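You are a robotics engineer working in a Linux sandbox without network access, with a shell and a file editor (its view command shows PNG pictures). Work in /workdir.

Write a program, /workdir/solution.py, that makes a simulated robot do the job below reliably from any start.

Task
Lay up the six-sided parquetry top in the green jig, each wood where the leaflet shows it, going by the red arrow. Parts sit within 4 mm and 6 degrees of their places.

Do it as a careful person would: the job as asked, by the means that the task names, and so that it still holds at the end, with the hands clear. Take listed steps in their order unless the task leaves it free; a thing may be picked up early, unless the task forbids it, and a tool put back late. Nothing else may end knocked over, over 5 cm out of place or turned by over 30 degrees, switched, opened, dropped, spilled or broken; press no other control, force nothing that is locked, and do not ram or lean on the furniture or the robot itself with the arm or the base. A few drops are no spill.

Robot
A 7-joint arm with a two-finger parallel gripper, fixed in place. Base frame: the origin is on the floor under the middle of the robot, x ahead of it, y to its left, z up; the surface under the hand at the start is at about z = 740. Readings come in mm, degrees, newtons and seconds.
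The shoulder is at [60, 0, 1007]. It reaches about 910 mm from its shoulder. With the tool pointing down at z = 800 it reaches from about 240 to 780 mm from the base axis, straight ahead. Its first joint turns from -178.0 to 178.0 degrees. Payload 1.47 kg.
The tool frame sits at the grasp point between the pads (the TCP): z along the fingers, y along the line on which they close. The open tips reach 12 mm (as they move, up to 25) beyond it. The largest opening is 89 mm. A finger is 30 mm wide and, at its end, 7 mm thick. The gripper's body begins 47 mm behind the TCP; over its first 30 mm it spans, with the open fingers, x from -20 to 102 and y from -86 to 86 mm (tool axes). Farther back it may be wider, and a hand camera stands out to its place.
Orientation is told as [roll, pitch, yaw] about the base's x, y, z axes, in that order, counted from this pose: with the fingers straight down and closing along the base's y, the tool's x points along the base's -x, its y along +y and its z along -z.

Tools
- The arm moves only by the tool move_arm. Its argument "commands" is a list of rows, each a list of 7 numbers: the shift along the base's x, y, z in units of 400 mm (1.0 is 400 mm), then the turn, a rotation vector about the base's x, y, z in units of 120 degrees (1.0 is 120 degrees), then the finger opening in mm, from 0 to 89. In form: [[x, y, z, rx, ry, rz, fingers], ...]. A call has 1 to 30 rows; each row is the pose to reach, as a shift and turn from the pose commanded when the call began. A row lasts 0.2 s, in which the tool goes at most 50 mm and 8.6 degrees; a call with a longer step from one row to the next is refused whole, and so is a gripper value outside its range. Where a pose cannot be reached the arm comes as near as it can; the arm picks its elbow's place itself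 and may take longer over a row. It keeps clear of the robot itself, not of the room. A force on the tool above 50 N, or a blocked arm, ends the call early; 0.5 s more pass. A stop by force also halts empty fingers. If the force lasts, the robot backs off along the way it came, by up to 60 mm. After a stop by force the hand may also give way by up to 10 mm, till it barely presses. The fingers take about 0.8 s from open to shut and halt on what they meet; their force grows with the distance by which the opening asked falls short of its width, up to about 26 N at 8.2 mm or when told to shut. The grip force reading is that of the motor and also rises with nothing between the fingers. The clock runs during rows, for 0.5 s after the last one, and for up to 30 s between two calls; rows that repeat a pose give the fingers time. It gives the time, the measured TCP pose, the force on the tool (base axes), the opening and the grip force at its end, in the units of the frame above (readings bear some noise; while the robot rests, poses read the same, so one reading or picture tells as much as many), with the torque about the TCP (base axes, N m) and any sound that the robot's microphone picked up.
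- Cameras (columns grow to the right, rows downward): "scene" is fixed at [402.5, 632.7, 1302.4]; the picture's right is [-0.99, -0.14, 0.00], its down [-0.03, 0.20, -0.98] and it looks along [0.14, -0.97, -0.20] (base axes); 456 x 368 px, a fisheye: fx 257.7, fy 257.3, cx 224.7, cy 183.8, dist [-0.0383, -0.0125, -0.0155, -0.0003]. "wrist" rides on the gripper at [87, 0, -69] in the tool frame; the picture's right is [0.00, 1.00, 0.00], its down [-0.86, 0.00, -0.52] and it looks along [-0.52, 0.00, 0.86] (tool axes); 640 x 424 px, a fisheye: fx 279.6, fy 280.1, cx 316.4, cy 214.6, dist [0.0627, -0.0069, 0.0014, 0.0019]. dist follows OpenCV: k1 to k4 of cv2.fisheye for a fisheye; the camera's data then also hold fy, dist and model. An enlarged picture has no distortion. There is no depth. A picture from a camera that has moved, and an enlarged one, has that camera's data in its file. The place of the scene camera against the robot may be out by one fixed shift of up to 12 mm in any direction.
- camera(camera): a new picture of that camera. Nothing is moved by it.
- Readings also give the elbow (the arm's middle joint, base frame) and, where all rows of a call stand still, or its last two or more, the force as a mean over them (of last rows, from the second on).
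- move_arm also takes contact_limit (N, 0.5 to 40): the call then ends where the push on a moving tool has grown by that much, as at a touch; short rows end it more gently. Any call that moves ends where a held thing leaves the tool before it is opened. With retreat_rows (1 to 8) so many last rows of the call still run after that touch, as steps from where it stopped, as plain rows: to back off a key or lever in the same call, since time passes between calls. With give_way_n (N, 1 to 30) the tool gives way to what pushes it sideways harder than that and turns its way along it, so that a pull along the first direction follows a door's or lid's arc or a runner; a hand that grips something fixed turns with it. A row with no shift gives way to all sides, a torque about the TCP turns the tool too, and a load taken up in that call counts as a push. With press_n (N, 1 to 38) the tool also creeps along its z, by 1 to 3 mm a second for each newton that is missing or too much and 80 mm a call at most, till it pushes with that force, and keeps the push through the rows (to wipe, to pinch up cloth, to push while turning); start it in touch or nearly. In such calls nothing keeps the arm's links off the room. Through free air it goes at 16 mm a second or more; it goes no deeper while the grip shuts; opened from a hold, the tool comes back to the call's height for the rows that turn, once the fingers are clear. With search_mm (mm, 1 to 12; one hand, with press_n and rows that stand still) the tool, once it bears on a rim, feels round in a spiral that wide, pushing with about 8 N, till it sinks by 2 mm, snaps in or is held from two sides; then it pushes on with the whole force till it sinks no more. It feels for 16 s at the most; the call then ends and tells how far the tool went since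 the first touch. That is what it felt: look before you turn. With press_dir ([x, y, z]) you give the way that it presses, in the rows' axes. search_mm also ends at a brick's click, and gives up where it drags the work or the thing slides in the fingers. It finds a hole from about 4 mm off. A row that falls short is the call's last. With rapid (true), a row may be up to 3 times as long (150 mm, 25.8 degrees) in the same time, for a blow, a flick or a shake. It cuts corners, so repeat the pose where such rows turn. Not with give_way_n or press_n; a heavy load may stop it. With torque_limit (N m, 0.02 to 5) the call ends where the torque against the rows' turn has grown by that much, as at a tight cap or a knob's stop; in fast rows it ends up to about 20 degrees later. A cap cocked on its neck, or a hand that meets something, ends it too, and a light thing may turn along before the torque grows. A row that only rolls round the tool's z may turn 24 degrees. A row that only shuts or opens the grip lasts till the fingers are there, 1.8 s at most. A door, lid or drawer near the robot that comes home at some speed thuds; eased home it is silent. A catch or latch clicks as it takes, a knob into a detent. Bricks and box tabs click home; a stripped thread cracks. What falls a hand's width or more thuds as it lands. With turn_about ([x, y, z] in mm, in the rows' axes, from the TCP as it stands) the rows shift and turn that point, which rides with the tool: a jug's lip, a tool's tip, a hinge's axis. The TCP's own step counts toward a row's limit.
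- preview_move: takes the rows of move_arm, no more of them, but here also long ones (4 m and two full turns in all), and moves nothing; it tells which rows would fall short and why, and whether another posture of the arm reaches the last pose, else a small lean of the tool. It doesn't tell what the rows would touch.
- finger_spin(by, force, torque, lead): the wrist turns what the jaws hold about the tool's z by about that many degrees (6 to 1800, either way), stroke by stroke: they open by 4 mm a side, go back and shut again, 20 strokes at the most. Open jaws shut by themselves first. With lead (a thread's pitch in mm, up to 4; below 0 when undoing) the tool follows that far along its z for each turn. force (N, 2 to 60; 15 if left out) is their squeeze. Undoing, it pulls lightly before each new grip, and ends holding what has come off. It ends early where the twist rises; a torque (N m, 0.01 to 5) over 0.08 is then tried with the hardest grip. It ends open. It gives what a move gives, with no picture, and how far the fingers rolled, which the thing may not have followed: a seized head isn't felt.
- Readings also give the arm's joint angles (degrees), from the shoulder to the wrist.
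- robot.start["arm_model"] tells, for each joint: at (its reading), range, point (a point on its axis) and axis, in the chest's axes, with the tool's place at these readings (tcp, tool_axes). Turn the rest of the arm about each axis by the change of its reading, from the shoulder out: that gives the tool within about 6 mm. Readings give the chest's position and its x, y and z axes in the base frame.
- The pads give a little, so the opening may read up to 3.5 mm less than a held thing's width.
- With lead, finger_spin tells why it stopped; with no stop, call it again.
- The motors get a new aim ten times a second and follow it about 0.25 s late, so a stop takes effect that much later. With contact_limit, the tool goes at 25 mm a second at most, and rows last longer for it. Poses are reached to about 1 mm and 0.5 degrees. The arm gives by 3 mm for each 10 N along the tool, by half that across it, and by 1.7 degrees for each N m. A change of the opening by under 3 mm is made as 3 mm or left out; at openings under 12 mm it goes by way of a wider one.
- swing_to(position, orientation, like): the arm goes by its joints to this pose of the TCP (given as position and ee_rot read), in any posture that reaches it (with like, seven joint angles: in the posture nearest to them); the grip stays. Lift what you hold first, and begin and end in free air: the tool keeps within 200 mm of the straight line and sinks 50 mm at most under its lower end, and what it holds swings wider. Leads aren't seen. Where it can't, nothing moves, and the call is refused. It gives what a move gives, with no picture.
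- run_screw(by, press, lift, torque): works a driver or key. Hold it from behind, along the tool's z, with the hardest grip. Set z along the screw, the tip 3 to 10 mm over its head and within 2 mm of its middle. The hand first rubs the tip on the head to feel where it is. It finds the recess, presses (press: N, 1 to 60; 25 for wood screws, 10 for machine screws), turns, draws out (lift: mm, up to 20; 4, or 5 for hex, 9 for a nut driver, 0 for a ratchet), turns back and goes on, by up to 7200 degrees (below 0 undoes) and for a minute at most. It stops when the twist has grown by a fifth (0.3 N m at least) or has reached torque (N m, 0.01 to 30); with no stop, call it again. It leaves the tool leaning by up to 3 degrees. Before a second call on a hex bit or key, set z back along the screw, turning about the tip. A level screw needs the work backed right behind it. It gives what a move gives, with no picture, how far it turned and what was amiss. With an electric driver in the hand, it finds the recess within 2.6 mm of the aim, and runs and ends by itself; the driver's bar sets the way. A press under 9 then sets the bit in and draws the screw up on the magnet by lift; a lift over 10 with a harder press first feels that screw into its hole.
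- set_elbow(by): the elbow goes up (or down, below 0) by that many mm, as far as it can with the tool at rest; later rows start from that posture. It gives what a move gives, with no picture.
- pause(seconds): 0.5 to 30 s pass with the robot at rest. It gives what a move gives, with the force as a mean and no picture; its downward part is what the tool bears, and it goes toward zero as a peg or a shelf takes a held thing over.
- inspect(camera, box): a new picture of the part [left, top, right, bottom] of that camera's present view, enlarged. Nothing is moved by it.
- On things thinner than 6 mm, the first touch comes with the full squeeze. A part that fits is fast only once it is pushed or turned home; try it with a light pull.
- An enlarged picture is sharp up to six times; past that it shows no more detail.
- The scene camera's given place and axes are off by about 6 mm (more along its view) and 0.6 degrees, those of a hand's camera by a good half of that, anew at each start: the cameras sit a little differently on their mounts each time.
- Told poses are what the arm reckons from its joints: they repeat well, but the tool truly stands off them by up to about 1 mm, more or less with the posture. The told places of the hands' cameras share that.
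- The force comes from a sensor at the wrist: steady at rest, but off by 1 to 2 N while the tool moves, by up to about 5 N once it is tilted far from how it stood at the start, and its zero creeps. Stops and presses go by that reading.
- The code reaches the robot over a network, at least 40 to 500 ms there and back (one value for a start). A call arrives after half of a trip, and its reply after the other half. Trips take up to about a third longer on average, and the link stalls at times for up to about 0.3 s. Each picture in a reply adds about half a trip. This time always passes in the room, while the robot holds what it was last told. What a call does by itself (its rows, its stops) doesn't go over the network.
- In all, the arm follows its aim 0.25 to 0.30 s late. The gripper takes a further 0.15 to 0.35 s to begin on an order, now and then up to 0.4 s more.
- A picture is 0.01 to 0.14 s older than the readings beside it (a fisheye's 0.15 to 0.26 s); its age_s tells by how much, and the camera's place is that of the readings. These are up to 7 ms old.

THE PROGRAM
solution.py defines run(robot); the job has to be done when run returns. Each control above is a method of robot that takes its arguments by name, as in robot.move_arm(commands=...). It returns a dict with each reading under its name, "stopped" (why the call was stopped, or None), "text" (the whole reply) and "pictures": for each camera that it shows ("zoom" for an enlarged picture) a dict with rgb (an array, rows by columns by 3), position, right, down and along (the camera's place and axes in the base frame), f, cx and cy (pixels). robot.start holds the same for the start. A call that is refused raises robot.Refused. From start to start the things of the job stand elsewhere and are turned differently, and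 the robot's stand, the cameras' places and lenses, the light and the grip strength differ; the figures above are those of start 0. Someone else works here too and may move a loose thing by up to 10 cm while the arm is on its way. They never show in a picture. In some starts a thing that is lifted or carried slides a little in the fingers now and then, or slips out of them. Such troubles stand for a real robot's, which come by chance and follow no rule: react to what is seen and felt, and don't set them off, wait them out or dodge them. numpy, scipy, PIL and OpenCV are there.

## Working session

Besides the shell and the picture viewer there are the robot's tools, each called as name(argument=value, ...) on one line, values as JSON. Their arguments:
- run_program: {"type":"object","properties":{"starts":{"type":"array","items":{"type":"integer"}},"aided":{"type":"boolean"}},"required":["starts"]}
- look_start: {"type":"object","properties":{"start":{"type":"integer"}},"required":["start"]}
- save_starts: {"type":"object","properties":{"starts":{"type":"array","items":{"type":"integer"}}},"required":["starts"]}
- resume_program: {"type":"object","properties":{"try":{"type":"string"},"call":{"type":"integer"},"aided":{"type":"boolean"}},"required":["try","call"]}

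Start 0 reads:
time_s: 0.0
position: [470.5, -252.6, 1002.5]
ee_rot: [0.0, 0.0, 0.0]
wrist_force: [0.0, 0.0, 0.0]
torque: [0.0, 0.0, 0.0]
gripper_width: 89.0
grasp_force: 0.1
joint angles: [-30.8, 1.1, -0.8, 109.7, 0.1, 69.2, 148.4]
elbow: [110.0, -30.0, 1298.8]
chest position: [0.0, -0.1, 1007.0]
chest axes: [[1.0, 0.0, 0.0], [0.0, 1.0, 0.0], [0.0, 0.0, 1.0]]
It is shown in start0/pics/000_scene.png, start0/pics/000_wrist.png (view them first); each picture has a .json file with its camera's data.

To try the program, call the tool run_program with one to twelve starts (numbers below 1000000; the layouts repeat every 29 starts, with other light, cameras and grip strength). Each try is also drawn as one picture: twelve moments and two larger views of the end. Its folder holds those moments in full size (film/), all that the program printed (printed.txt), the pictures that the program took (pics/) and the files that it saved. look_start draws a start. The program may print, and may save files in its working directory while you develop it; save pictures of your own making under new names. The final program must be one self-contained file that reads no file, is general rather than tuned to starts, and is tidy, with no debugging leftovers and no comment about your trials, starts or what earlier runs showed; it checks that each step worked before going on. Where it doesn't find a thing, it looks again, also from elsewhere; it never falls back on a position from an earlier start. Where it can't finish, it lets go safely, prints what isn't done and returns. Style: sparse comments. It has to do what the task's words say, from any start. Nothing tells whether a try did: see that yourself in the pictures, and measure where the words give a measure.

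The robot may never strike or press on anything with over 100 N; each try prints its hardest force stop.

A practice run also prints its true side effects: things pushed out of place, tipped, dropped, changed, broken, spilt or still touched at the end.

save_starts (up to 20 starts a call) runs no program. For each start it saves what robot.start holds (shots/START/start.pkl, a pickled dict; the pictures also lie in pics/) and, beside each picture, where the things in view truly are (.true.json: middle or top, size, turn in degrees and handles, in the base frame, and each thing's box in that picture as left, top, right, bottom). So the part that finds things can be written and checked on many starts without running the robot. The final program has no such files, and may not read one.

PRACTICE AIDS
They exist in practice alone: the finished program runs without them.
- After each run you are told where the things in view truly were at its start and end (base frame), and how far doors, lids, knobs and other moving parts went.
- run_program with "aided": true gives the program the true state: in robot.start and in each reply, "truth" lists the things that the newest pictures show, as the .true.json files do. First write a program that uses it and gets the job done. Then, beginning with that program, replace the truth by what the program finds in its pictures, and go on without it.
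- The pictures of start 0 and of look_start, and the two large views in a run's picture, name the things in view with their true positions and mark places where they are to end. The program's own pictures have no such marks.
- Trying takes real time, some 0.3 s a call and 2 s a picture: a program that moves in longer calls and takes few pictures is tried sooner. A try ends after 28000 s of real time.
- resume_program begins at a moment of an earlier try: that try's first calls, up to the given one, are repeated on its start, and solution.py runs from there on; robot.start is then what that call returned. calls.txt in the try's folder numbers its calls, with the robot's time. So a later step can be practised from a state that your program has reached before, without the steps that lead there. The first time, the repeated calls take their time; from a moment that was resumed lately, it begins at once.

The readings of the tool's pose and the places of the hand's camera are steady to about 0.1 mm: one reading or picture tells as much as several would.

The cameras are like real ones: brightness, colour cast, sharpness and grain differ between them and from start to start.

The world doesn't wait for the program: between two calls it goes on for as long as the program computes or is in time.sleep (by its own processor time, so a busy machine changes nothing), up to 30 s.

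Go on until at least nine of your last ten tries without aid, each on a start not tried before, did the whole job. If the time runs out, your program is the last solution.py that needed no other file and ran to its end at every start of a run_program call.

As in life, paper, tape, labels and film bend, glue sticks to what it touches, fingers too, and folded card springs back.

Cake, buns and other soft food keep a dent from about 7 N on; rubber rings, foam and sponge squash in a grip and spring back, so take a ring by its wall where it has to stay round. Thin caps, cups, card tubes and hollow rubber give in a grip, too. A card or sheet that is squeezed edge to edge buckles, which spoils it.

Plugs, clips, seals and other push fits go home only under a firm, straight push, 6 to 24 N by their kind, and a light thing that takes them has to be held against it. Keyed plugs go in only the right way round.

```bash
cd /workdir; ls -laR . | head -50; cat start0/pics/*.json; nproc; free -g
```

```text
.:
total 16
drwxr-xr-x  4 agent agent 4096 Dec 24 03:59 .
drwxr-xr-x 22 root  root  4096 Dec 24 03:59 ..
drwxr-xr-x  2 agent agent 4096 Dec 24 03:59 pics
drwxr-xr-x  3 agent agent 4096 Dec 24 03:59 start0

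./pics:
total 8
drwxr-xr-x 2 agent agent 4096 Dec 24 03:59 .
drwxr-xr-x 4 agent agent 4096 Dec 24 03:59 ..

./start0:
total 12
drwxr-xr-x 3 agent agent 4096 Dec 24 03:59 .
drwxr-xr-x 4 agent agent 4096 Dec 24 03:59 ..
drwxr-xr-x 2 agent agent 4096 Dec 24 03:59 pics

./start0/pics:
total 628
drwxr-xr-x 2 agent agent   4096 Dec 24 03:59 .
drwxr-xr-x 3 agent agent   4096 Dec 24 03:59 ..
-rw-r--r-- 1 agent agent    275 Jan  1  1970 000_scene.json
-rw-r--r-- 1 agent agent 257764 Jan  1  1970 000_scene.png
-rw-r--r-- 1 agent agent    271 Jan  1  1970 000_wrist.json
-rw-r--r-- 1 agent agent 365525 Jan  1  1970 000_wrist.png
{"position": [402.5, 632.7, 1302.4], "right": [-0.9897, -0.1434, 0.0], "down": [-0.0293, 0.202, -0.9789], "along": [0.1404, -0.9688, -0.2042], "f": 257.7, "cx": 224.7, "cy": 183.8, "fy": 257.3, "dist": [-0.0383, -0.0125, -0.0155, -0.0003], "model": "fisheye", "age_s": 0.196}{"position": [384.9, -252.1, 1071.7], "right": [0.0027, 1.0, 0.0011], "down": [0.8561, -0.0029, 0.5169], "along": [0.5169, -0.0004, -0.8561], "f": 279.6, "cx": 316.4, "cy": 214.6, "fy": 280.1, "dist": [0.0627, -0.0069, 0.0014, 0.0019], "model": "fisheye", "age_s": 0.231}2
               total        used        free      shared  buff/cache   available
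Mem:               3           0           3           0           0           3
Swap:              0           0           0
```

View /workdir/start0/pics/000_scene.png

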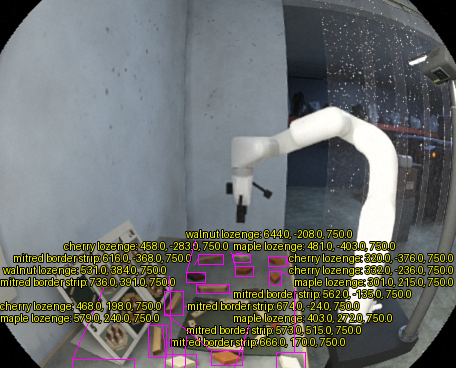

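View /workdir/start0/pics/000_wrist.png

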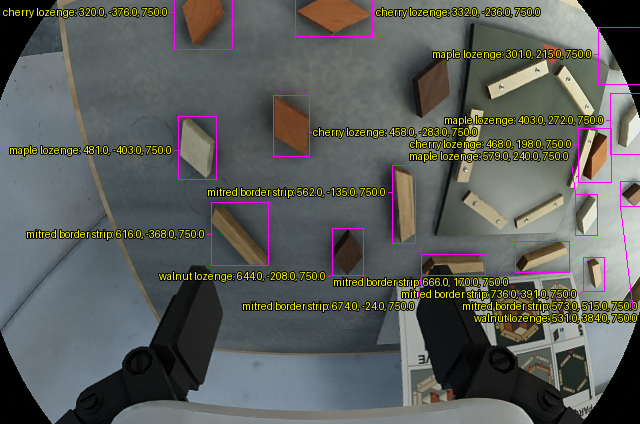

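save_starts(starts=[0,1,2,3,4,5,6,7,8,9,10,11,12,13,14])

```text
shots/0: start.pkl, pics/000_scene.true.json, pics/000_wrist.true.json
shots/1: start.pkl, pics/000_scene.true.json, pics/000_wrist.true.json
shots/2: start.pkl, pics/000_scene.true.json, pics/000_wrist.true.json
shots/3: start.pkl, pics/000_scene.true.json, pics/000_wrist.true.json
shots/4: start.pkl, pics/000_scene.true.json, pics/000_wrist.true.json
shots/5: start.pkl, pics/000_scene.true.json, pics/000_wrist.true.json
shots/6: start.pkl, pics/000_scene.true.json, pics/000_wrist.true.json
shots/7: start.pkl, pics/000_scene.true.json, pics/000_wrist.true.json
shots/8: start.pkl, pics/000_scene.true.json, pics/000_wrist.true.json
shots/9: start.pkl, pics/000_scene.true.json, pics/000_wrist.true.json
shots/10: start.pkl, pics/000_scene.true.json, pics/000_wrist.true.json
shots/11: start.pkl, pics/000_scene.true.json, pics/000_wrist.true.json
shots/12: start.pkl, pics/000_scene.true.json, pics/000_wrist.true.json
shots/13: start.pkl, pics/000_scene.true.json, pics/000_wrist.true.json
shots/14: start.pkl, pics/000_scene.true.json, pics/000_wrist.true.json
```

```bash
cd /workdir; ls -R shots | head -40; cat shots/0/pics/*wrist*.true.json; python3 -c "
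import cv2,scipy,numpy,sys;print(cv2.__version__,scipy.__version__,numpy.__version__,sys.version)"; pip list 2>/dev/null
```

```text
shots:
0
1
10
11
12
13
14
2
3
4
5
6
7
8
9

shots/0:
pics
start.pkl

shots/0/pics:
000_scene.json
000_scene.png
000_scene.true.json
000_wrist.json
000_wrist.png
000_wrist.true.json

shots/1:
pics
start.pkl

shots/1/pics:
000_scene.json
000_scene.png
000_scene.true.json
000_wrist.json
000_wrist.png
000_wrist.true.json
{"time_s": 0.0, "things": [{"name": "mitred border strip", "centre": [666.0, 170.0, 750.0], "size": [115.0, 22.0, 20.0], "yaw": 107.0, "tilt": 0, "foot_top_z": [740.0, 760.0], "box": [515, 241, 569, 272]}, {"name": "mitred border strip", "centre": [736.0, 391.0, 750.0], "size": [115.0, 22.0, 20.0], "yaw": 46.0, "tilt": 0, "foot_top_z": [740.0, 760.0], "box": [583, 257, 604, 291]}, {"name": "mitred border strip", "centre": [573.0, 515.0, 750.0], "size": [115.0, 22.0, 20.0], "yaw": 43.0, "tilt": 0, "foot_top_z": [740.0, 760.0], "box": [646, 194, 658, 233]}, {"name": "mitred border strip", "centre": [562.0, -135.0, 750.0], "size": [115.0, 22.0, 20.0], "yaw": 13.0, "tilt": 0, "foot_top_z": [740.0, 760.0], "box": [392, 165, 415, 243]}, {"name": "mitred border strip", "centre": [674.0, -24.0, 750.0], "size": [115.0, 22.0, 20.0], "yaw": 89.0, "tilt": 0, "foot_top_z": [740.0, 760.0], "box": [421, 254, 485, 275]}, {"name": "mitred border strip", "centre": [616.0, -368.0, 750.0], "size": [115.0, 22.0, 20.0], "yaw": -149.0, "tilt": 0, "foot_top_z": [740.0, 760.0], "box": [211, 202, 268, 265]}, {"name": "maple lozenge", "centre": [403.0, 272.0, 750.0], "size": [77.0, 44.0, 20.0], "yaw": 171.0, "tilt": 0, "foot_top_z": [740.0, 760.0], "box": [610, 93, 649, 154]}, {"name": "maple lozenge", "centre": [301.0, 215.0, 750.0], "size": [77.0, 44.0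, 20.0], "yaw": -45.0, "tilt": 0, "foot_top_z": [740.0, 760.0], "box": [598, 27, 643, 84]}, {"name": "maple lozenge", "centre": [481.0, -403.0, 750.0], "size": [77.0, 44.0, 20.0], "yaw": 13.0, "tilt": 0, "foot_top_z": [740.0, 760.0], "box": [178, 116, 216, 179]}, {"name": "maple lozenge", "centre": [579.0, 240.0, 750.0], "size": [77.0, 44.0, 20.0], "yaw": -169.0, "tilt": 0, "foot_top_z": [740.0, 760.0], "box": [575, 194, 597, 235]}, {"name": "cherry lozenge", "centre": [458.0, -283.0, 750.0], "size": [77.0, 44.0, 20.0], "yaw": 26.0, "tilt": 0, "foot_top_z": [740.0, 760.0], "box": [273, 95, 309, 156]}, {"name": "cherry lozenge", "centre": [320.0, -376.0, 750.0], "size": [77.0, 44.0, 20.0], "yaw": -18.0, "tilt": 0, "foot_top_z": [740.0, 760.0], "box": [174, -28, 232, 49]}, {"name": "cherry lozenge", "centre": [332.0, -236.0, 750.0], "size": [77.0, 44.0, 20.0], "yaw": 89.0, "tilt": 0, "foot_top_z": [740.0, 760.0], "box": [295, -9, 372, 36]}, {"name": "cherry lozenge", "centre": [468.0, 198.0, 750.0], "size": [77.0, 44.0, 20.0], "yaw": -3.0, "tilt": 0, "foot_top_z": [740.0, 760.0], "box": [578, 128, 611, 182]}, {"name": "walnut lozenge", "centre": [531.0, 384.0, 750.0], "size": [77.0, 44.0, 20.0], "yaw": 99.0, "tilt": 0, "foot_top_z": [740.0, 760.0], "box": [620, 181, 647, 206]}, {"name": "walnut lozenge", "centre": [644.0, -208.0, 750.0], "size": [77.0, 44.0, 20.0], "yaw": -179.0, "tilt": 0, "foot_top_z": [740.0, 760.0], "box": [332, 228, 363, 275]}]}4.12.0 1.16.1 2.3.5 3.13.15 (main, Aug  5 2026, 12:25:43) [GCC 15.3.0]
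```

save_starts(starts=[15,16,17,18,19,20,21,22,23,24,25,26,27,28])

```text
shots/15: start.pkl, pics/000_scene.true.json, pics/000_wrist.true.json
shots/16: start.pkl, pics/000_scene.true.json, pics/000_wrist.true.json
shots/17: start.pkl, pics/000_scene.true.json, pics/000_wrist.true.json
shots/18: start.pkl, pics/000_scene.true.json, pics/000_wrist.true.json
shots/19: start.pkl, pics/000_scene.true.json, pics/000_wrist.true.json
shots/20: start.pkl, pics/000_scene.true.json, pics/000_wrist.true.json
shots/21: start.pkl, pics/000_scene.true.json, pics/000_wrist.true.json
shots/22: start.pkl, pics/000_scene.true.json, pics/000_wrist.true.json
shots/23: start.pkl, pics/000_scene.true.json, pics/000_wrist.true.json
shots/24: start.pkl, pics/000_scene.true.json, pics/000_wrist.true.json
shots/25: start.pkl, pics/000_scene.true.json, pics/000_wrist.true.json
shots/26: start.pkl, pics/000_scene.true.json, pics/000_wrist.true.json
shots/27: start.pkl, pics/000_scene.true.json, pics/000_wrist.true.json
shots/28: start.pkl, pics/000_scene.true.json, pics/000_wrist.true.json
```

```bash
cd /workdir; python3 -c "
import pickle,json
s=pickle.load(open('shots/0/start.pkl','rb'))
for k,v in s.items():
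    if k!='pictures': print(k,repr(v))
for k,v in s['pictures'].items():
    print(k,{a:(b if a!='rgb' else b.shape) for a,b in v.items()})
names=set()
for i in range(15):
  for c in ['scene','wrist']:
    for t in json.load(open(f'shots/{i}/pics/000_{c}.true.json'))['things']:
        if t['name'] not in names: print(t); names.add(t['name'])
"
python3 -c "
import cv2,numpy as np
im=cv2.imread('/workdir/shots/0/pics/000_wrist.png');cv2.imwrite('/tmp/a.png',cv2.resize(im,None,fx=2,fy=2,interpolation=cv2.INTER_CUBIC))
ims=[cv2.imread(f'/workdir/shots/{i}/pics/000_wrist.png') for i in range(1,10)]
print([i.shape for i in ims])
cv2.imwrite('/tmp/b.png',np.vstack([np.hstack(ims[i*3:i*3+3]) for i in range(3)]))
ims=[cv2.imread(f'/workdir/shots/{i}/pics/000_scene.png') for i in range(1,10)]
print([i.shape for i in ims])
cv2.imwrite('/tmp/c.png',np.vstack([np.hstack(ims[i*3:i*3+3]) for i in range(3)]))
"
```

```text
stopped None
text 'time_s: 0.0\nposition: [470.5, -252.6, 1002.5]\nee_rot: [0.0, 0.0, 0.0]\nwrist_force: [0.0, 0.0, 0.0]\ntorque: [0.0, 0.0, 0.0]\ngripper_width: 89.0\ngrasp_force: 0.1\njoint angles: [-30.8, 1.1, -0.8, 109.7, 0.1, 69.2, 148.4]\nelbow: [110.0, -30.0, 1298.8]\nchest position: [0.0, -0.1, 1007.0]\nchest axes: [[1.0, 0.0, 0.0], [0.0, 1.0, 0.0], [0.0, 0.0, 1.0]]'
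time_s 0.0
position [470.5, -252.6, 1002.5]
ee_rot [0.0, 0.0, 0.0]
wrist_force [0.0, 0.0, 0.0]
torque [0.0, 0.0, 0.0]
gripper_width 89.0
grasp_force 0.1
joint angles [-30.8, 1.1, -0.8, 109.7, 0.1, 69.2, 148.4]
elbow [110.0, -30.0, 1298.8]
chest position [0.0, -0.1, 1007.0]
chest axes [[1.0, 0.0, 0.0], [0.0, 1.0, 0.0], [0.0, 0.0, 1.0]]
arm_model {'at': [-30.78, 1.13, -0.84, 109.71, 0.05, 69.15, 148.37], 'range': [[-175.0, 175.0], [-116.0, 118.0], [-175.0, 175.0], [-3.0, 181.0], [-175.0, 175.0], [-95.0, 178.0], [-175.0, 175.0]], 'point': [[60.0, 0.0, 0.0], [60.0, 0.0, 0.0], [65.0, -3.0, 292.9], [109.7, -30.5, 291.9], [405.7, -212.8, 242.4], [405.7, -212.8, 242.4], [470.4, -252.6, 145.4]], 'axis': [[0.0, 0.0, 1.0], [0.5118, 0.8591, 0.0], [0.017, -0.0101, 0.9998], [0.5244, 0.8515, -0.0003], [0.7957, -0.4901, -0.3559], [0.5246, 0.8513, 0.0005], [0.0003, 0.0004, -1.0]], 'slides': [False, False, False, False, False, False, False], 'tcp': [470.5, -252.6, -4.4], 'tool_axes': [[-1.0, 0.0002, -0.0003], [0.0002, 1.0, 0.0004], [0.0003, 0.0004, -1.0]]}
scene {'position': array([ 402.5,  632.7, 1302.4]), 'right': array([-0.9897, -0.1434,  0.    ]), 'down': array([-0.0293,  0.202 , -0.9789]), 'along': array([ 0.1404, -0.9688, -0.2042]), 'f': 257.7, 'cx': 224.7, 'cy': 183.8, 'fy': 257.3, 'dist': array([-0.0383, -0.0125, -0.0155, -0.0003]), 'model': 'fisheye', 'age_s': 0.196, 'rgb': (368, 456, 3)}
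wrist {'position': array([ 384.9, -252.1, 1071.7]), 'right': array([0.0027, 1.    , 0.0011]), 'down': array([ 0.8561, -0.0029,  0.5169]), 'along': array([ 5.169e-01, -4.000e-04, -8.561e-01]), 'f': 279.6, 'cx': 316.4, 'cy': 214.6, 'fy': 280.1, 'dist': array([ 0.0627, -0.0069,  0.0014,  0.0019]), 'model': 'fisheye', 'age_s': 0.231, 'rgb': (424, 640, 3)}
{'name': 'mitred border strip', 'centre': [666.0, 170.0, 750.0], 'size': [115.0, 22.0, 20.0], 'yaw': 107.0, 'tilt': 0, 'foot_top_z': [740.0, 760.0], 'box': [148, 325, 166, 357]}
{'name': 'maple lozenge', 'centre': [403.0, 272.0, 750.0], 'size': [77.0, 44.0, 20.0], 'yaw': 171.0, 'tilt': 0, 'foot_top_z': [740.0, 760.0], 'box': [233, 371, 266, 388]}
{'name': 'cherry lozenge', 'centre': [458.0, -283.0, 750.0], 'size': [77.0, 44.0, 20.0], 'yaw': 26.0, 'tilt': 0, 'foot_top_z': [740.0, 760.0], 'box': [235, 266, 253, 276]}
{'name': 'walnut lozenge', 'centre': [531.0, 384.0, 750.0], 'size': [77.0, 44.0, 20.0], 'yaw': 99.0, 'tilt': 0, 'foot_top_z': [740.0, 760.0], 'box': [173, 392, 199, 419]}
[(424, 640, 3), (424, 640, 3), (424, 640, 3), (424, 640, 3), (424, 640, 3), (424, 640, 3), (424, 640, 3), (424, 640, 3), (424, 640, 3)]
[(368, 456, 3), (368, 456, 3), (368, 456, 3), (368, 456, 3), (368, 456, 3), (368, 456, 3), (368, 456, 3), (368, 456, 3), (368, 456, 3)]
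```

View /tmp/a.png

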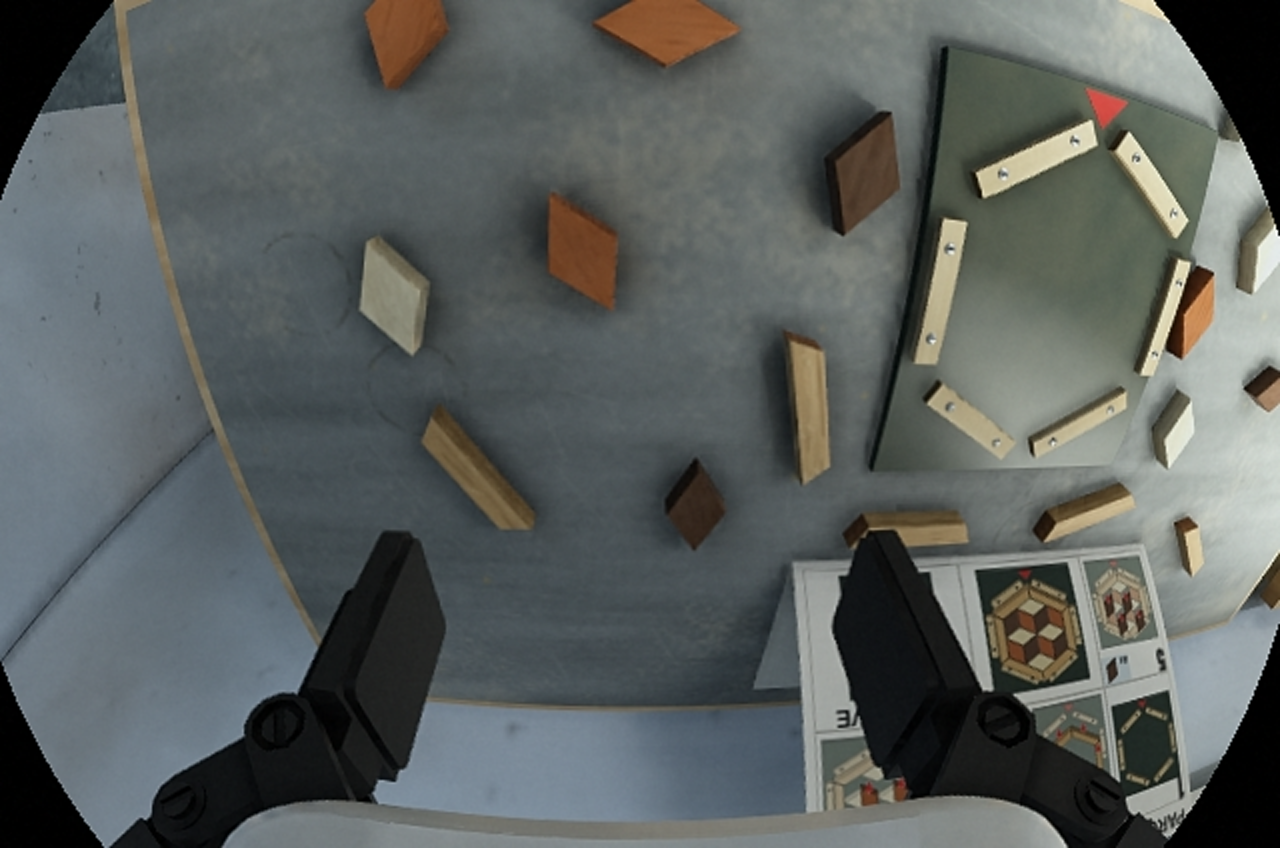

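View /tmp/b.png

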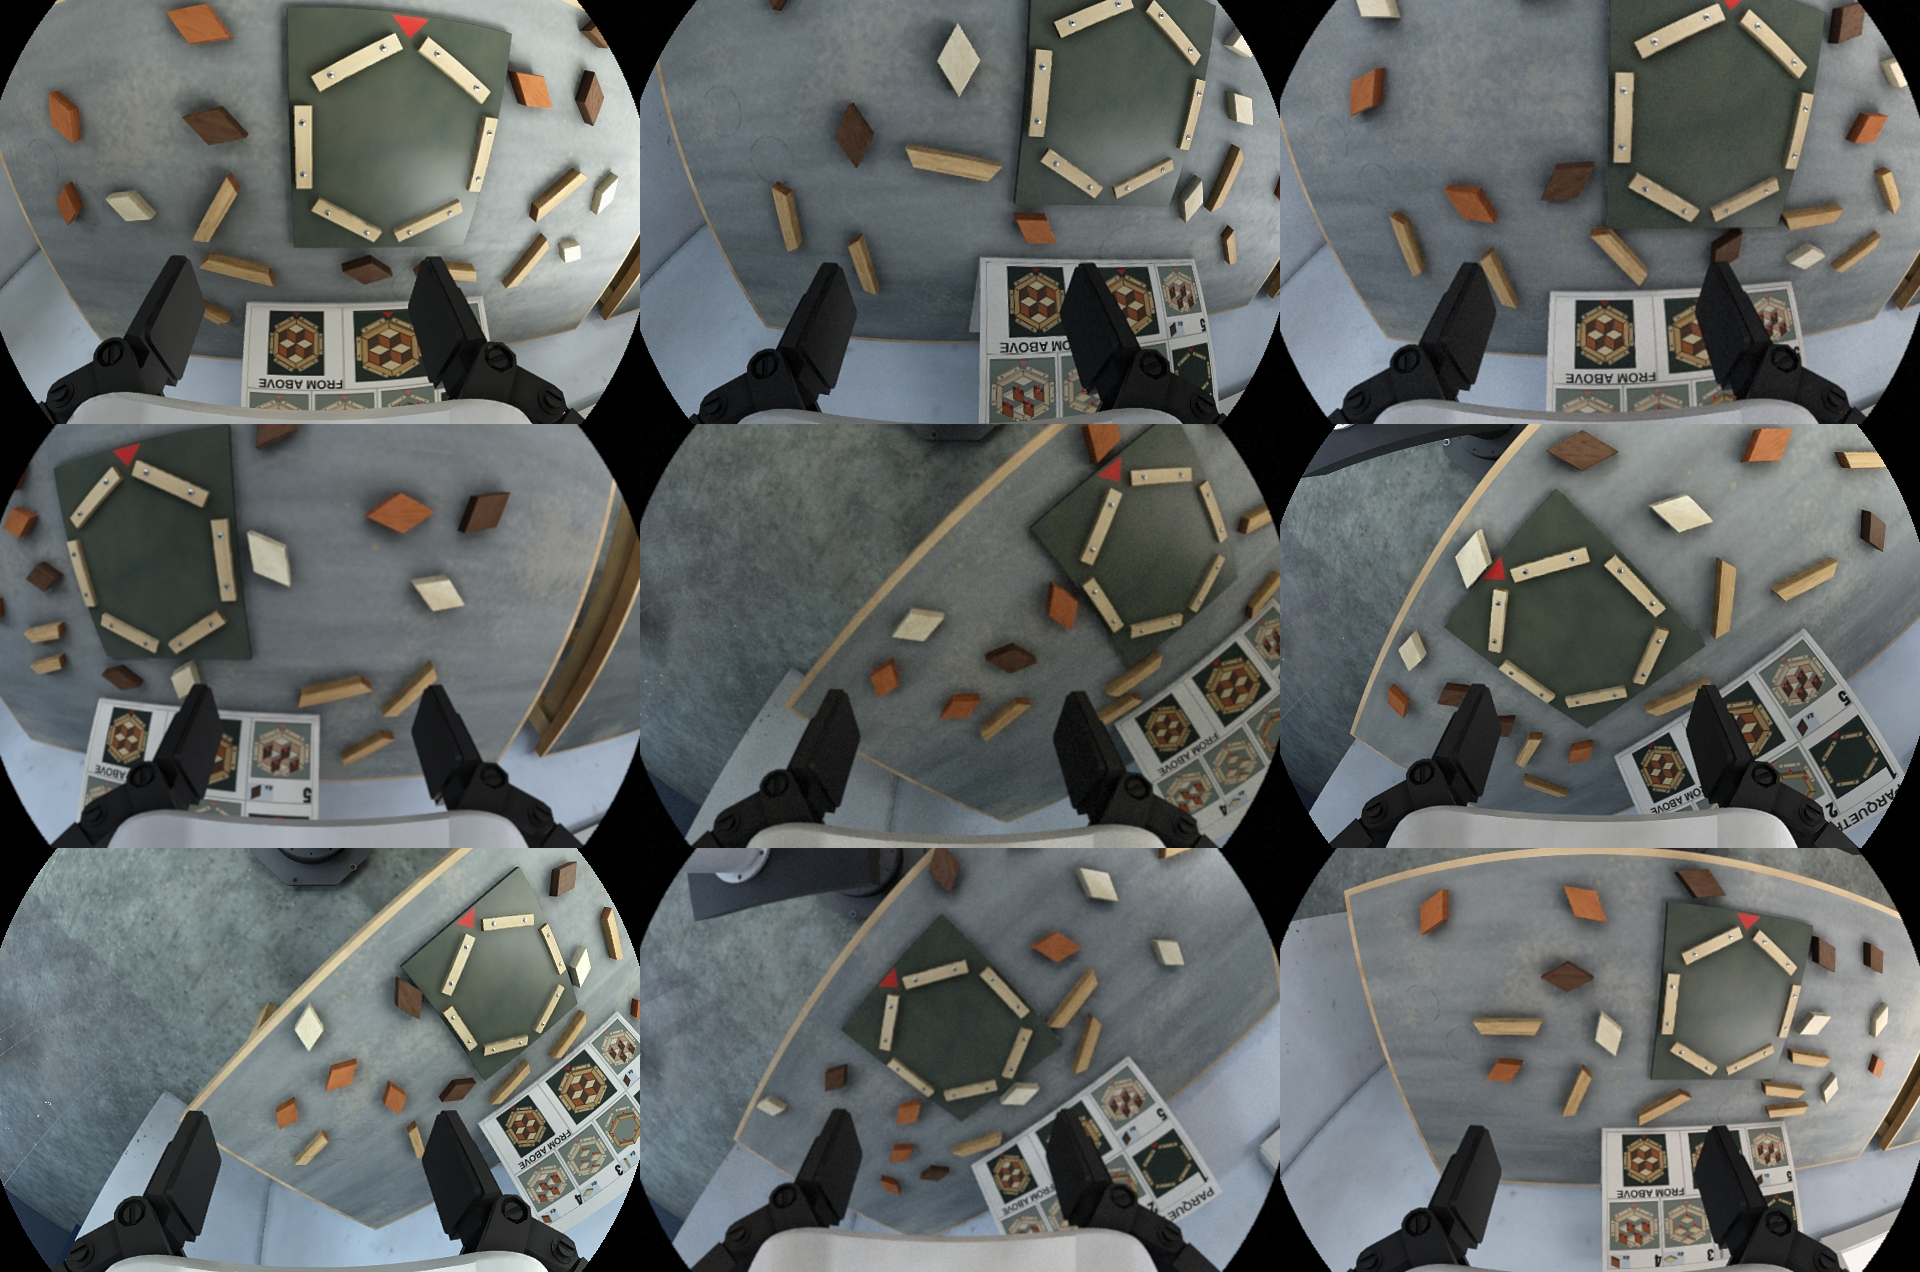

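View /tmp/c.png

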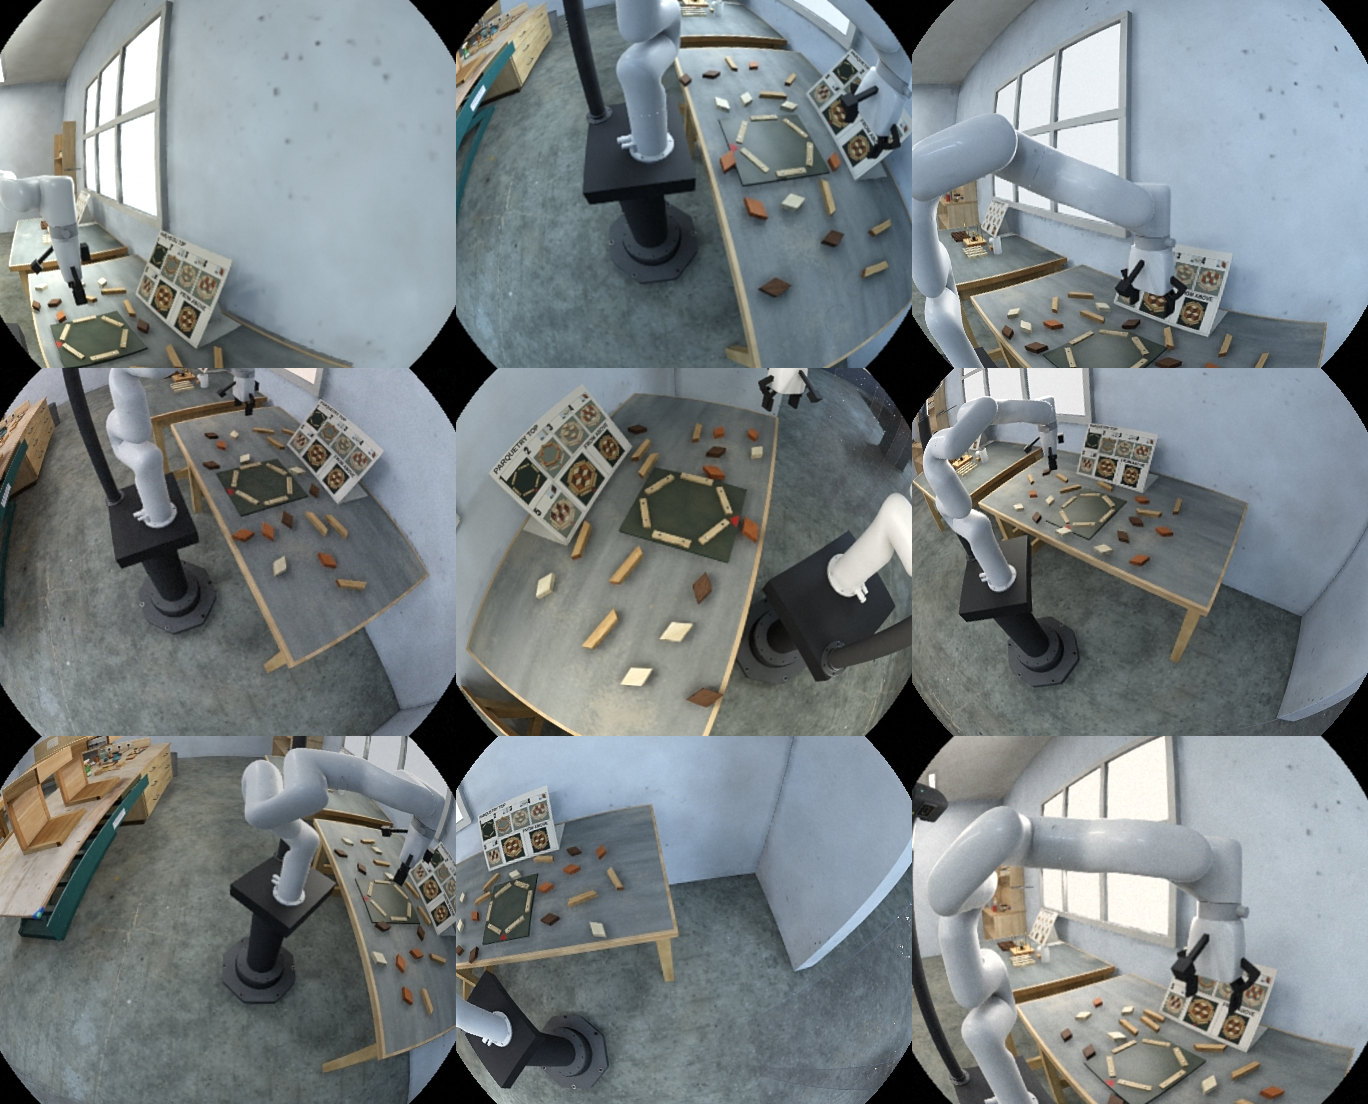

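```bash
cd /workdir; python3 -c "
import pickle,json,numpy as np
for i in range(29):
  s=pickle.load(open(f'shots/{i}/start.pkl','rb'))
  T={}
  for c in ['scene','wrist']:
    for t in json.load(open(f'shots/{i}/pics/000_{c}.true.json'))['things']:
        T[(t['name'],tuple(t['centre']))]=t
  P=np.array([t['centre'] for t in T.values()])
  r=np.hypot(P[:,0]-60,P[:,1]);a=np.degrees(np.arctan2(P[:,1],P[:,0]-60))
  w=s['pictures']['wrist']
  print(i,s['position'],s['ee_rot'],s['joint angles'],s['chest position'],len(T),'r',r.min().round(),r.max().round(),'a',a.min().round(),a.max().round(),set(P[:,2]),set(tuple(t['size']) for t in T.values()),w['f'],np.round(w['position']-s['position'],1))
"
python3 -c "
import cv2,numpy as np
ims=[cv2.resize(cv2.imread(f'/workdir/shots/{i}/pics/000_wrist.png'),None,fx=.75,fy=.75,interpolation=cv2.INTER_AREA) for i in list(range(10,29))+[0]]
cv2.imwrite('/tmp/b.png',np.vstack([np.hstack(ims[i*4:i*4+4]) for i in range(5)]))"
```

```text
0 [470.5, -252.6, 1002.5] [0.0, 0.0, 0.0] [-30.8, 1.1, -0.8, 109.7, 0.1, 69.2, 148.4] [0.0, -0.1, 1007.0] 16 r 323.0 781.0 a -55.0 45.0 {np.float64(750.0)} {(115.0, 22.0, 20.0), (77.0, 44.0, 20.0)} 279.6 [-85.6   0.5  69.2]
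1 [459.9, -50.2, 986.2] [0.1, 0.1, 0.1] [-94.3, -51.1, 65.5, 124.1, 45.3, 85.2, 134.7] [0.0, -0.0, 1006.9] 16 r 321.0 731.0 a -47.0 62.0 {np.float64(750.0)} {(115.0, 22.0, 20.0), (77.0, 44.0, 20.0)} 279.6 [-87.4  -1.4  68.8]
2 [472.4, -249.2, 998.2] [0.0, 0.0, 0.0] [-30.2, 1.2, -0.9, 110.3, 0.0, 68.5, 148.8] [0.0, 0.1, 1007.0] 16 r 218.0 730.0 a -48.0 63.0 {np.float64(750.0)} {(115.0, 22.0, 20.0), (77.0, 44.0, 20.0)} 279.6 [-86.4   0.8  69.6]
3 [499.7, -188.3, 980.7] [0.0, 0.0, 0.1] [-15.2, 1.2, -8.1, 113.3, 0.2, 65.5, 156.6] [0.0, 0.0, 1007.0] 16 r 290.0 757.0 a -60.0 48.0 {np.float64(750.0)} {(115.0, 22.0, 20.0), (77.0, 44.0, 20.0)} 279.6 [-85.7  -1.2  69.1]
4 [480.3, 216.3, 984.9] [0.0, 0.0, 0.1] [26.6, 0.0, 0.6, 113.9, 0.0, 66.1, -152.8] [-0.0, -0.0, 1007.1] 16 r 314.0 810.0 a -50.0 40.0 {np.float64(750.0)} {(115.0, 22.0, 20.0), (77.0, 44.0, 20.0)} 279.6 [-86.9   1.3  69.6]
5 [463.2, 20.1, 1012.2] [0.0, -0.1, -0.1] [84.7, -42.9, -62.6, 121.6, -37.5, 83.2, -144.7] [0.1, 0.0, 1007.1] 16 r 303.0 793.0 a -9.0 86.0 {np.float64(750.0)} {(115.0, 22.0, 20.0), (77.0, 44.0, 20.0)} 279.6 [-86.1   1.2  69.3]
6 [331.7, 327.4, 1002.6] [0.0, 0.0, 0.0] [49.6, -9.7, 0.7, 121.5, 0.1, 68.2, -129.8] [-0.0, 0.2, 1007.0] 16 r 318.0 811.0 a -6.0 84.0 {np.float64(750.0)} {(115.0, 22.0, 20.0), (77.0, 44.0, 20.0)} 279.6 [-87.2   0.8  69.2]
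7 [390.9, 18.9, 1086.2] [-0.1, 0.1, 0.1] [73.8, -48.3, -44.0, 121.6, -31.5, 96.4, -142.9] [-0.0, -0.1, 1007.1] 16 r 428.0 837.0 a -4.0 91.0 {np.float64(750.0)} {(115.0, 22.0, 20.0), (77.0, 44.0, 20.0)} 279.6 [-87.7  -0.7  69.2]
8 [296.1, 336.7, 1086.6] [0.0, 0.0, 0.0] [53.7, -13.0, 1.1, 111.0, 0.2, 82.0, -125.2] [-0.1, 0.1, 1007.0] 16 r 335.0 780.0 a -8.0 90.0 {np.float64(750.0)} {(115.0, 22.0, 20.0), (77.0, 44.0, 20.0)} 279.6 [-85.7   0.9  68.8]
9 [430.3, -270.7, 1087.1] [0.0, 0.0, 0.0] [-36.7, -3.8, 0.5, 101.5, 0.0, 82.3, 143.7] [-0.0, -0.1, 1007.2] 16 r 269.0 690.0 a -63.0 38.0 {np.float64(750.0)} {(115.0, 22.0, 20.0), (77.0, 44.0, 20.0)} 279.6 [-86.3   0.9  69.1]
10 [423.7, -214.3, 1053.9] [0.0, 0.0, 0.1] [-42.7, -11.4, 11.0, 114.5, 2.2, 76.7, 147.5] [-0.1, 0.1, 1006.9] 16 r 288.0 693.0 a -65.0 46.0 {np.float64(750.0)} {(115.0, 22.0, 20.0), (77.0, 44.0, 20.0)} 279.6 [-87.6  -1.2  69.1]
11 [470.8, -251.9, 1009.8] [0.0, 0.0, 0.0] [-30.5, 1.0, -1.1, 108.7, 0.0, 70.3, 148.5] [-0.0, 0.1, 1007.0] 16 r 259.0 690.0 a -55.0 47.0 {np.float64(750.0)} {(115.0, 22.0, 20.0), (77.0, 44.0, 20.0)} 279.6 [-88.   -0.4  69.1]
12 [438.2, -149.1, 1015.0] [0.0, 0.0, 0.1] [-106.6, -45.8, 63.4, 120.3, 40.0, 85.7, 124.0] [0.1, 0.0, 1007.0] 16 r 279.0 752.0 a -53.0 56.0 {np.float64(750.0)} {(115.0, 22.0, 20.0), (77.0, 44.0, 20.0)} 279.6 [-85.8   0.9  69.2]
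13 [467.2, 15.2, 1052.5] [0.1, 0.0, 0.0] [84.3, -40.4, -60.4, 115.2, -34.2, 88.0, -147.6] [0.1, -0.0, 1007.0] 16 r 305.0 817.0 a 7.0 105.0 {np.float64(750.0)} {(115.0, 22.0, 20.0), (77.0, 44.0, 20.0)} 279.6 [-86.4   0.7  69.2]
14 [383.4, -1.8, 1061.3] [0.0, 0.0, 0.0] [74.9, -55.8, -45.9, 126.3, -36.8, 97.5, -140.7] [0.1, -0.0, 1006.9] 16 r 278.0 684.0 a -58.0 52.0 {np.float64(750.0)} {(115.0, 22.0, 20.0), (77.0, 44.0, 20.0)} 279.6 [-86.4  -0.9  68.8]
15 [256.4, -262.9, 1008.5] [0.1, 0.0, 0.0] [-52.6, -29.2, -0.6, 137.3, -0.3, 71.9, 127.0] [0.1, 0.1, 1006.9] 16 r 330.0 733.0 a -57.0 50.0 {np.float64(750.0)} {(115.0, 22.0, 20.0), (77.0, 44.0, 20.0)} 279.6 [-86.3  -1.3  68.8]
16 [279.0, 268.2, 1038.8] [0.0, 0.0, 0.1] [50.0, -25.9, 0.6, 130.0, 0.3, 75.9, -129.6] [-0.1, -0.0, 1007.1] 16 r 264.0 780.0 a -37.0 62.0 {np.float64(750.0)} {(115.0, 22.0, 20.0), (77.0, 44.0, 20.0)} 279.6 [-86.1   0.4  69.3]
17 [370.0, 129.4, 1024.8] [-0.1, 0.0, -0.1] [67.2, -35.4, -34.7, 132.9, -19.8, 78.1, -138.0] [0.0, 0.1, 1007.0] 16 r 271.0 785.0 a -43.0 57.0 {np.float64(750.0)} {(115.0, 22.0, 20.0), (77.0, 44.0, 20.0)} 279.6 [-85.5   0.2  69.1]
18 [476.2, 241.5, 982.4] [0.0, 0.0, 0.0] [23.0, 1.7, 7.2, 112.5, -0.2, 65.9, -149.7] [0.1, 0.1, 1007.0] 16 r 362.0 831.0 a 3.0 87.0 {np.float64(750.0)} {(115.0, 22.0, 20.0), (77.0, 44.0, 20.0)} 279.6 [-87.3   1.   69.3]
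19 [459.4, 272.0, 1024.4] [0.0, 0.0, 0.0] [31.0, 0.9, 3.3, 106.4, 0.0, 72.7, -145.8] [0.1, -0.1, 1006.8] 16 r 358.0 853.0 a -24.0 45.0 {np.float64(750.0)} {(115.0, 22.0, 20.0), (77.0, 44.0, 20.0)} 279.6 [-86.    0.7  69.4]
20 [437.9, -150.5, 1016.4] [0.1, 0.0, -0.1] [-106.8, -45.6, 63.3, 120.1, 39.9, 85.9, 124.0] [0.1, -0.0, 1007.1] 16 r 286.0 658.0 a -59.0 58.0 {np.float64(750.0)} {(115.0, 22.0, 20.0), (77.0, 44.0, 20.0)} 279.6 [-86.6  -1.4  69.3]
21 [224.1, -297.2, 1020.3] [0.0, -0.1, 0.1] [-62.1, -27.1, 0.8, 133.9, 0.5, 73.2, 118.4] [0.0, -0.2, 1007.1] 16 r 263.0 845.0 a -58.0 28.0 {np.float64(750.0)} {(115.0, 22.0, 20.0), (77.0, 44.0, 20.0)} 279.6 [-87.   -1.7  68.9]
22 [463.1, 0.2, 1019.7] [0.0, 0.0, 0.0] [84.9, 61.4, -118.8, 118.5, 51.1, 98.2, 136.0] [0.0, -0.2, 1007.0] 16 r 311.0 811.0 a -44.0 51.0 {np.float64(750.0)} {(115.0, 22.0, 20.0), (77.0, 44.0, 20.0)} 279.6 [-85.7   1.3  69.1]
23 [370.3, 126.9, 1075.6] [-0.1, 0.1, 0.2] [68.7, -35.4, -33.4, 124.5, -18.6, 86.4, -138.5] [-0.0, 0.1, 1007.0] 16 r 222.0 788.0 a -29.0 65.0 {np.float64(750.0)} {(115.0, 22.0, 20.0), (77.0, 44.0, 20.0)} 279.6 [-87.6   0.2  69.4]
24 [230.6, 396.2, 1074.3] [-0.1, 0.0, 0.0] [66.6, -9.2, 0.1, 109.3, 0.0, 80.0, -113.3] [-0.0, -0.3, 1007.0] 16 r 479.0 782.0 a -6.0 85.0 {np.float64(750.0)} {(115.0, 22.0, 20.0), (77.0, 44.0, 20.0)} 279.6 [-87.3  -1.1  69.3]
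25 [366.3, 138.3, 1039.4] [0.0, 0.0, 0.0] [63.5, -33.5, -30.3, 130.8, -16.5, 79.4, -139.4] [0.0, -0.2, 1007.0] 16 r 218.0 795.0 a -52.0 55.0 {np.float64(750.0)} {(115.0, 22.0, 20.0), (77.0, 44.0, 20.0)} 279.6 [-87.3   0.8  69.3]
26 [447.3, 118.4, 1002.0] [0.0, 0.0, -0.1] [96.3, -39.2, -63.1, 123.1, -35.0, 79.4, -133.1] [0.1, 0.1, 1006.9] 16 r 442.0 865.0 a -4.0 89.0 {np.float64(750.0)} {(115.0, 22.0, 20.0), (77.0, 44.0, 20.0)} 279.6 [-85.2   0.8  68.7]
27 [393.6, 107.9, 1075.9] [0.0, 0.0, 0.1] [71.2, -34.6, -38.8, 122.0, -20.9, 86.6, -141.1] [-0.0, -0.1, 1007.1] 16 r 191.0 719.0 a -34.0 58.0 {np.float64(750.0)} {(115.0, 22.0, 20.0), (77.0, 44.0, 20.0)} 279.6 [-85.2  -0.4  69.7]
28 [99.8, 473.9, 978.9] [-0.1, 0.0, -0.1] [84.6, 0.8, 0.6, 113.9, 0.0, 65.3, -94.7] [-0.0, -0.0, 1007.1] 16 r 287.0 737.0 a 6.0 96.0 {np.float64(750.0)} {(115.0, 22.0, 20.0), (77.0, 44.0, 20.0)} 279.6 [-85.7   1.2  69.4]
```

View /tmp/b.png

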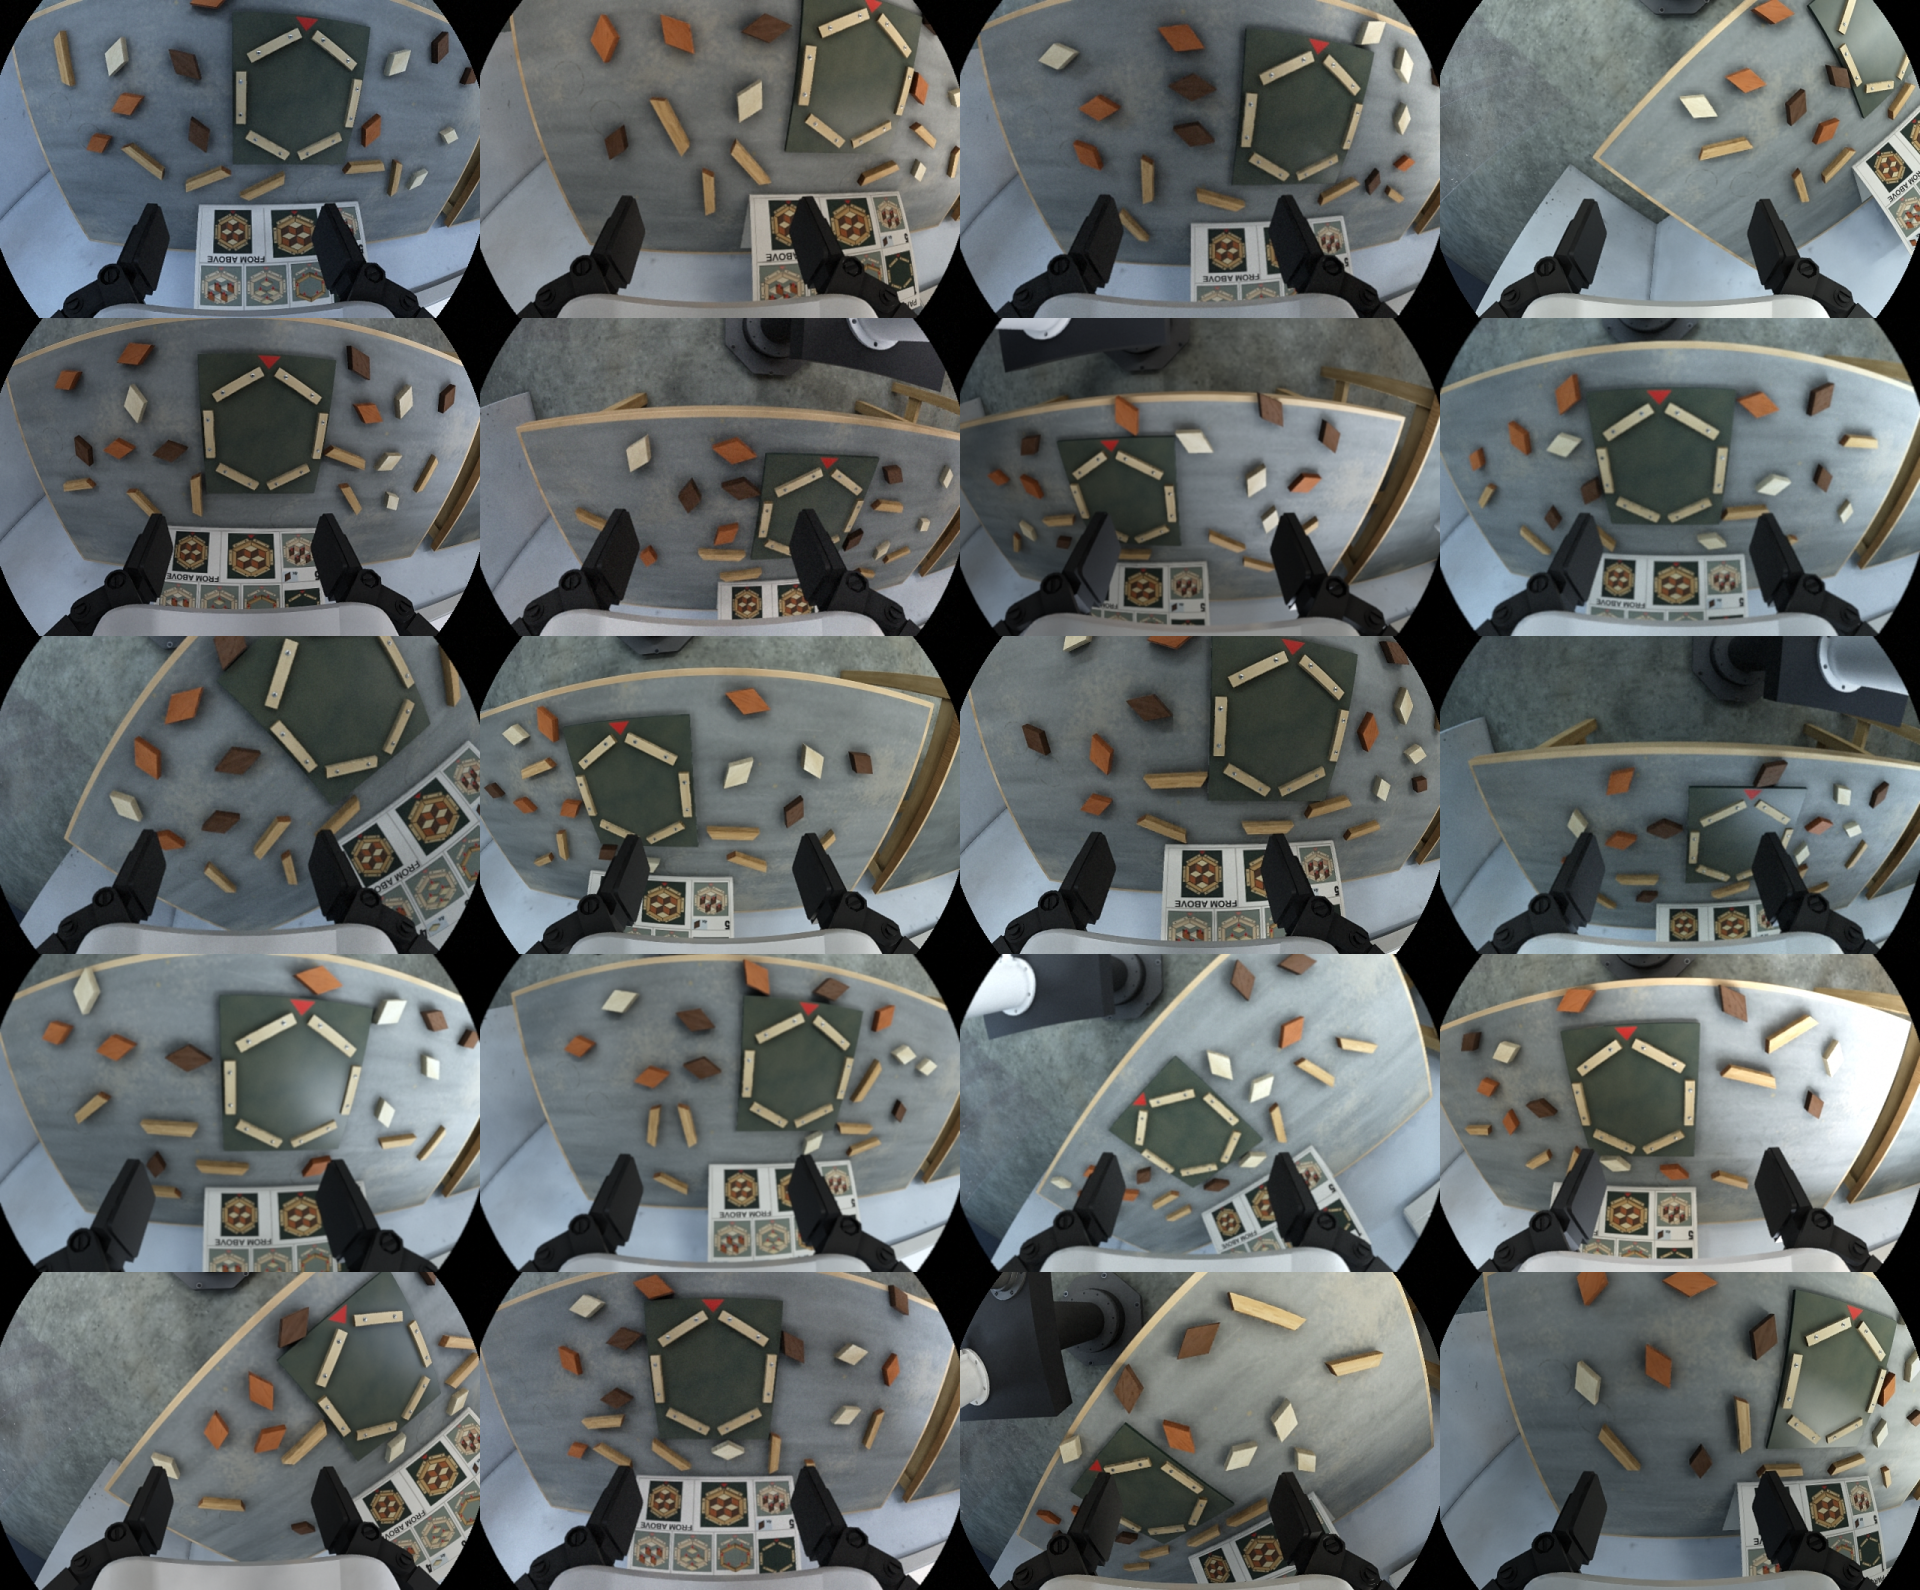

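look_start(start=1)

```text
time_s: 0.0
position: [459.9, -50.2, 986.2]
ee_rot: [0.1, 0.1, 0.1]
wrist_force: [0.0, 0.0, 0.0]
torque: [0.0, 0.0, 0.0]
gripper_width: 88.7
grasp_force: 0.0
joint angles: [-94.3, -51.1, 65.5, 124.1, 45.3, 85.2, 134.7]
elbow: [123.8, 210.1, 1207.8]
chest position: [0.0, -0.0, 1006.9]
chest axes: [[1.0, 0.0004, 0.0], [-0.0004, 1.0, 0.0], [0.0, 0.0, 1.0]]
pictures: runs/003_start1/pics/000_scene.png, runs/003_start1/pics/000_wrist.png
```

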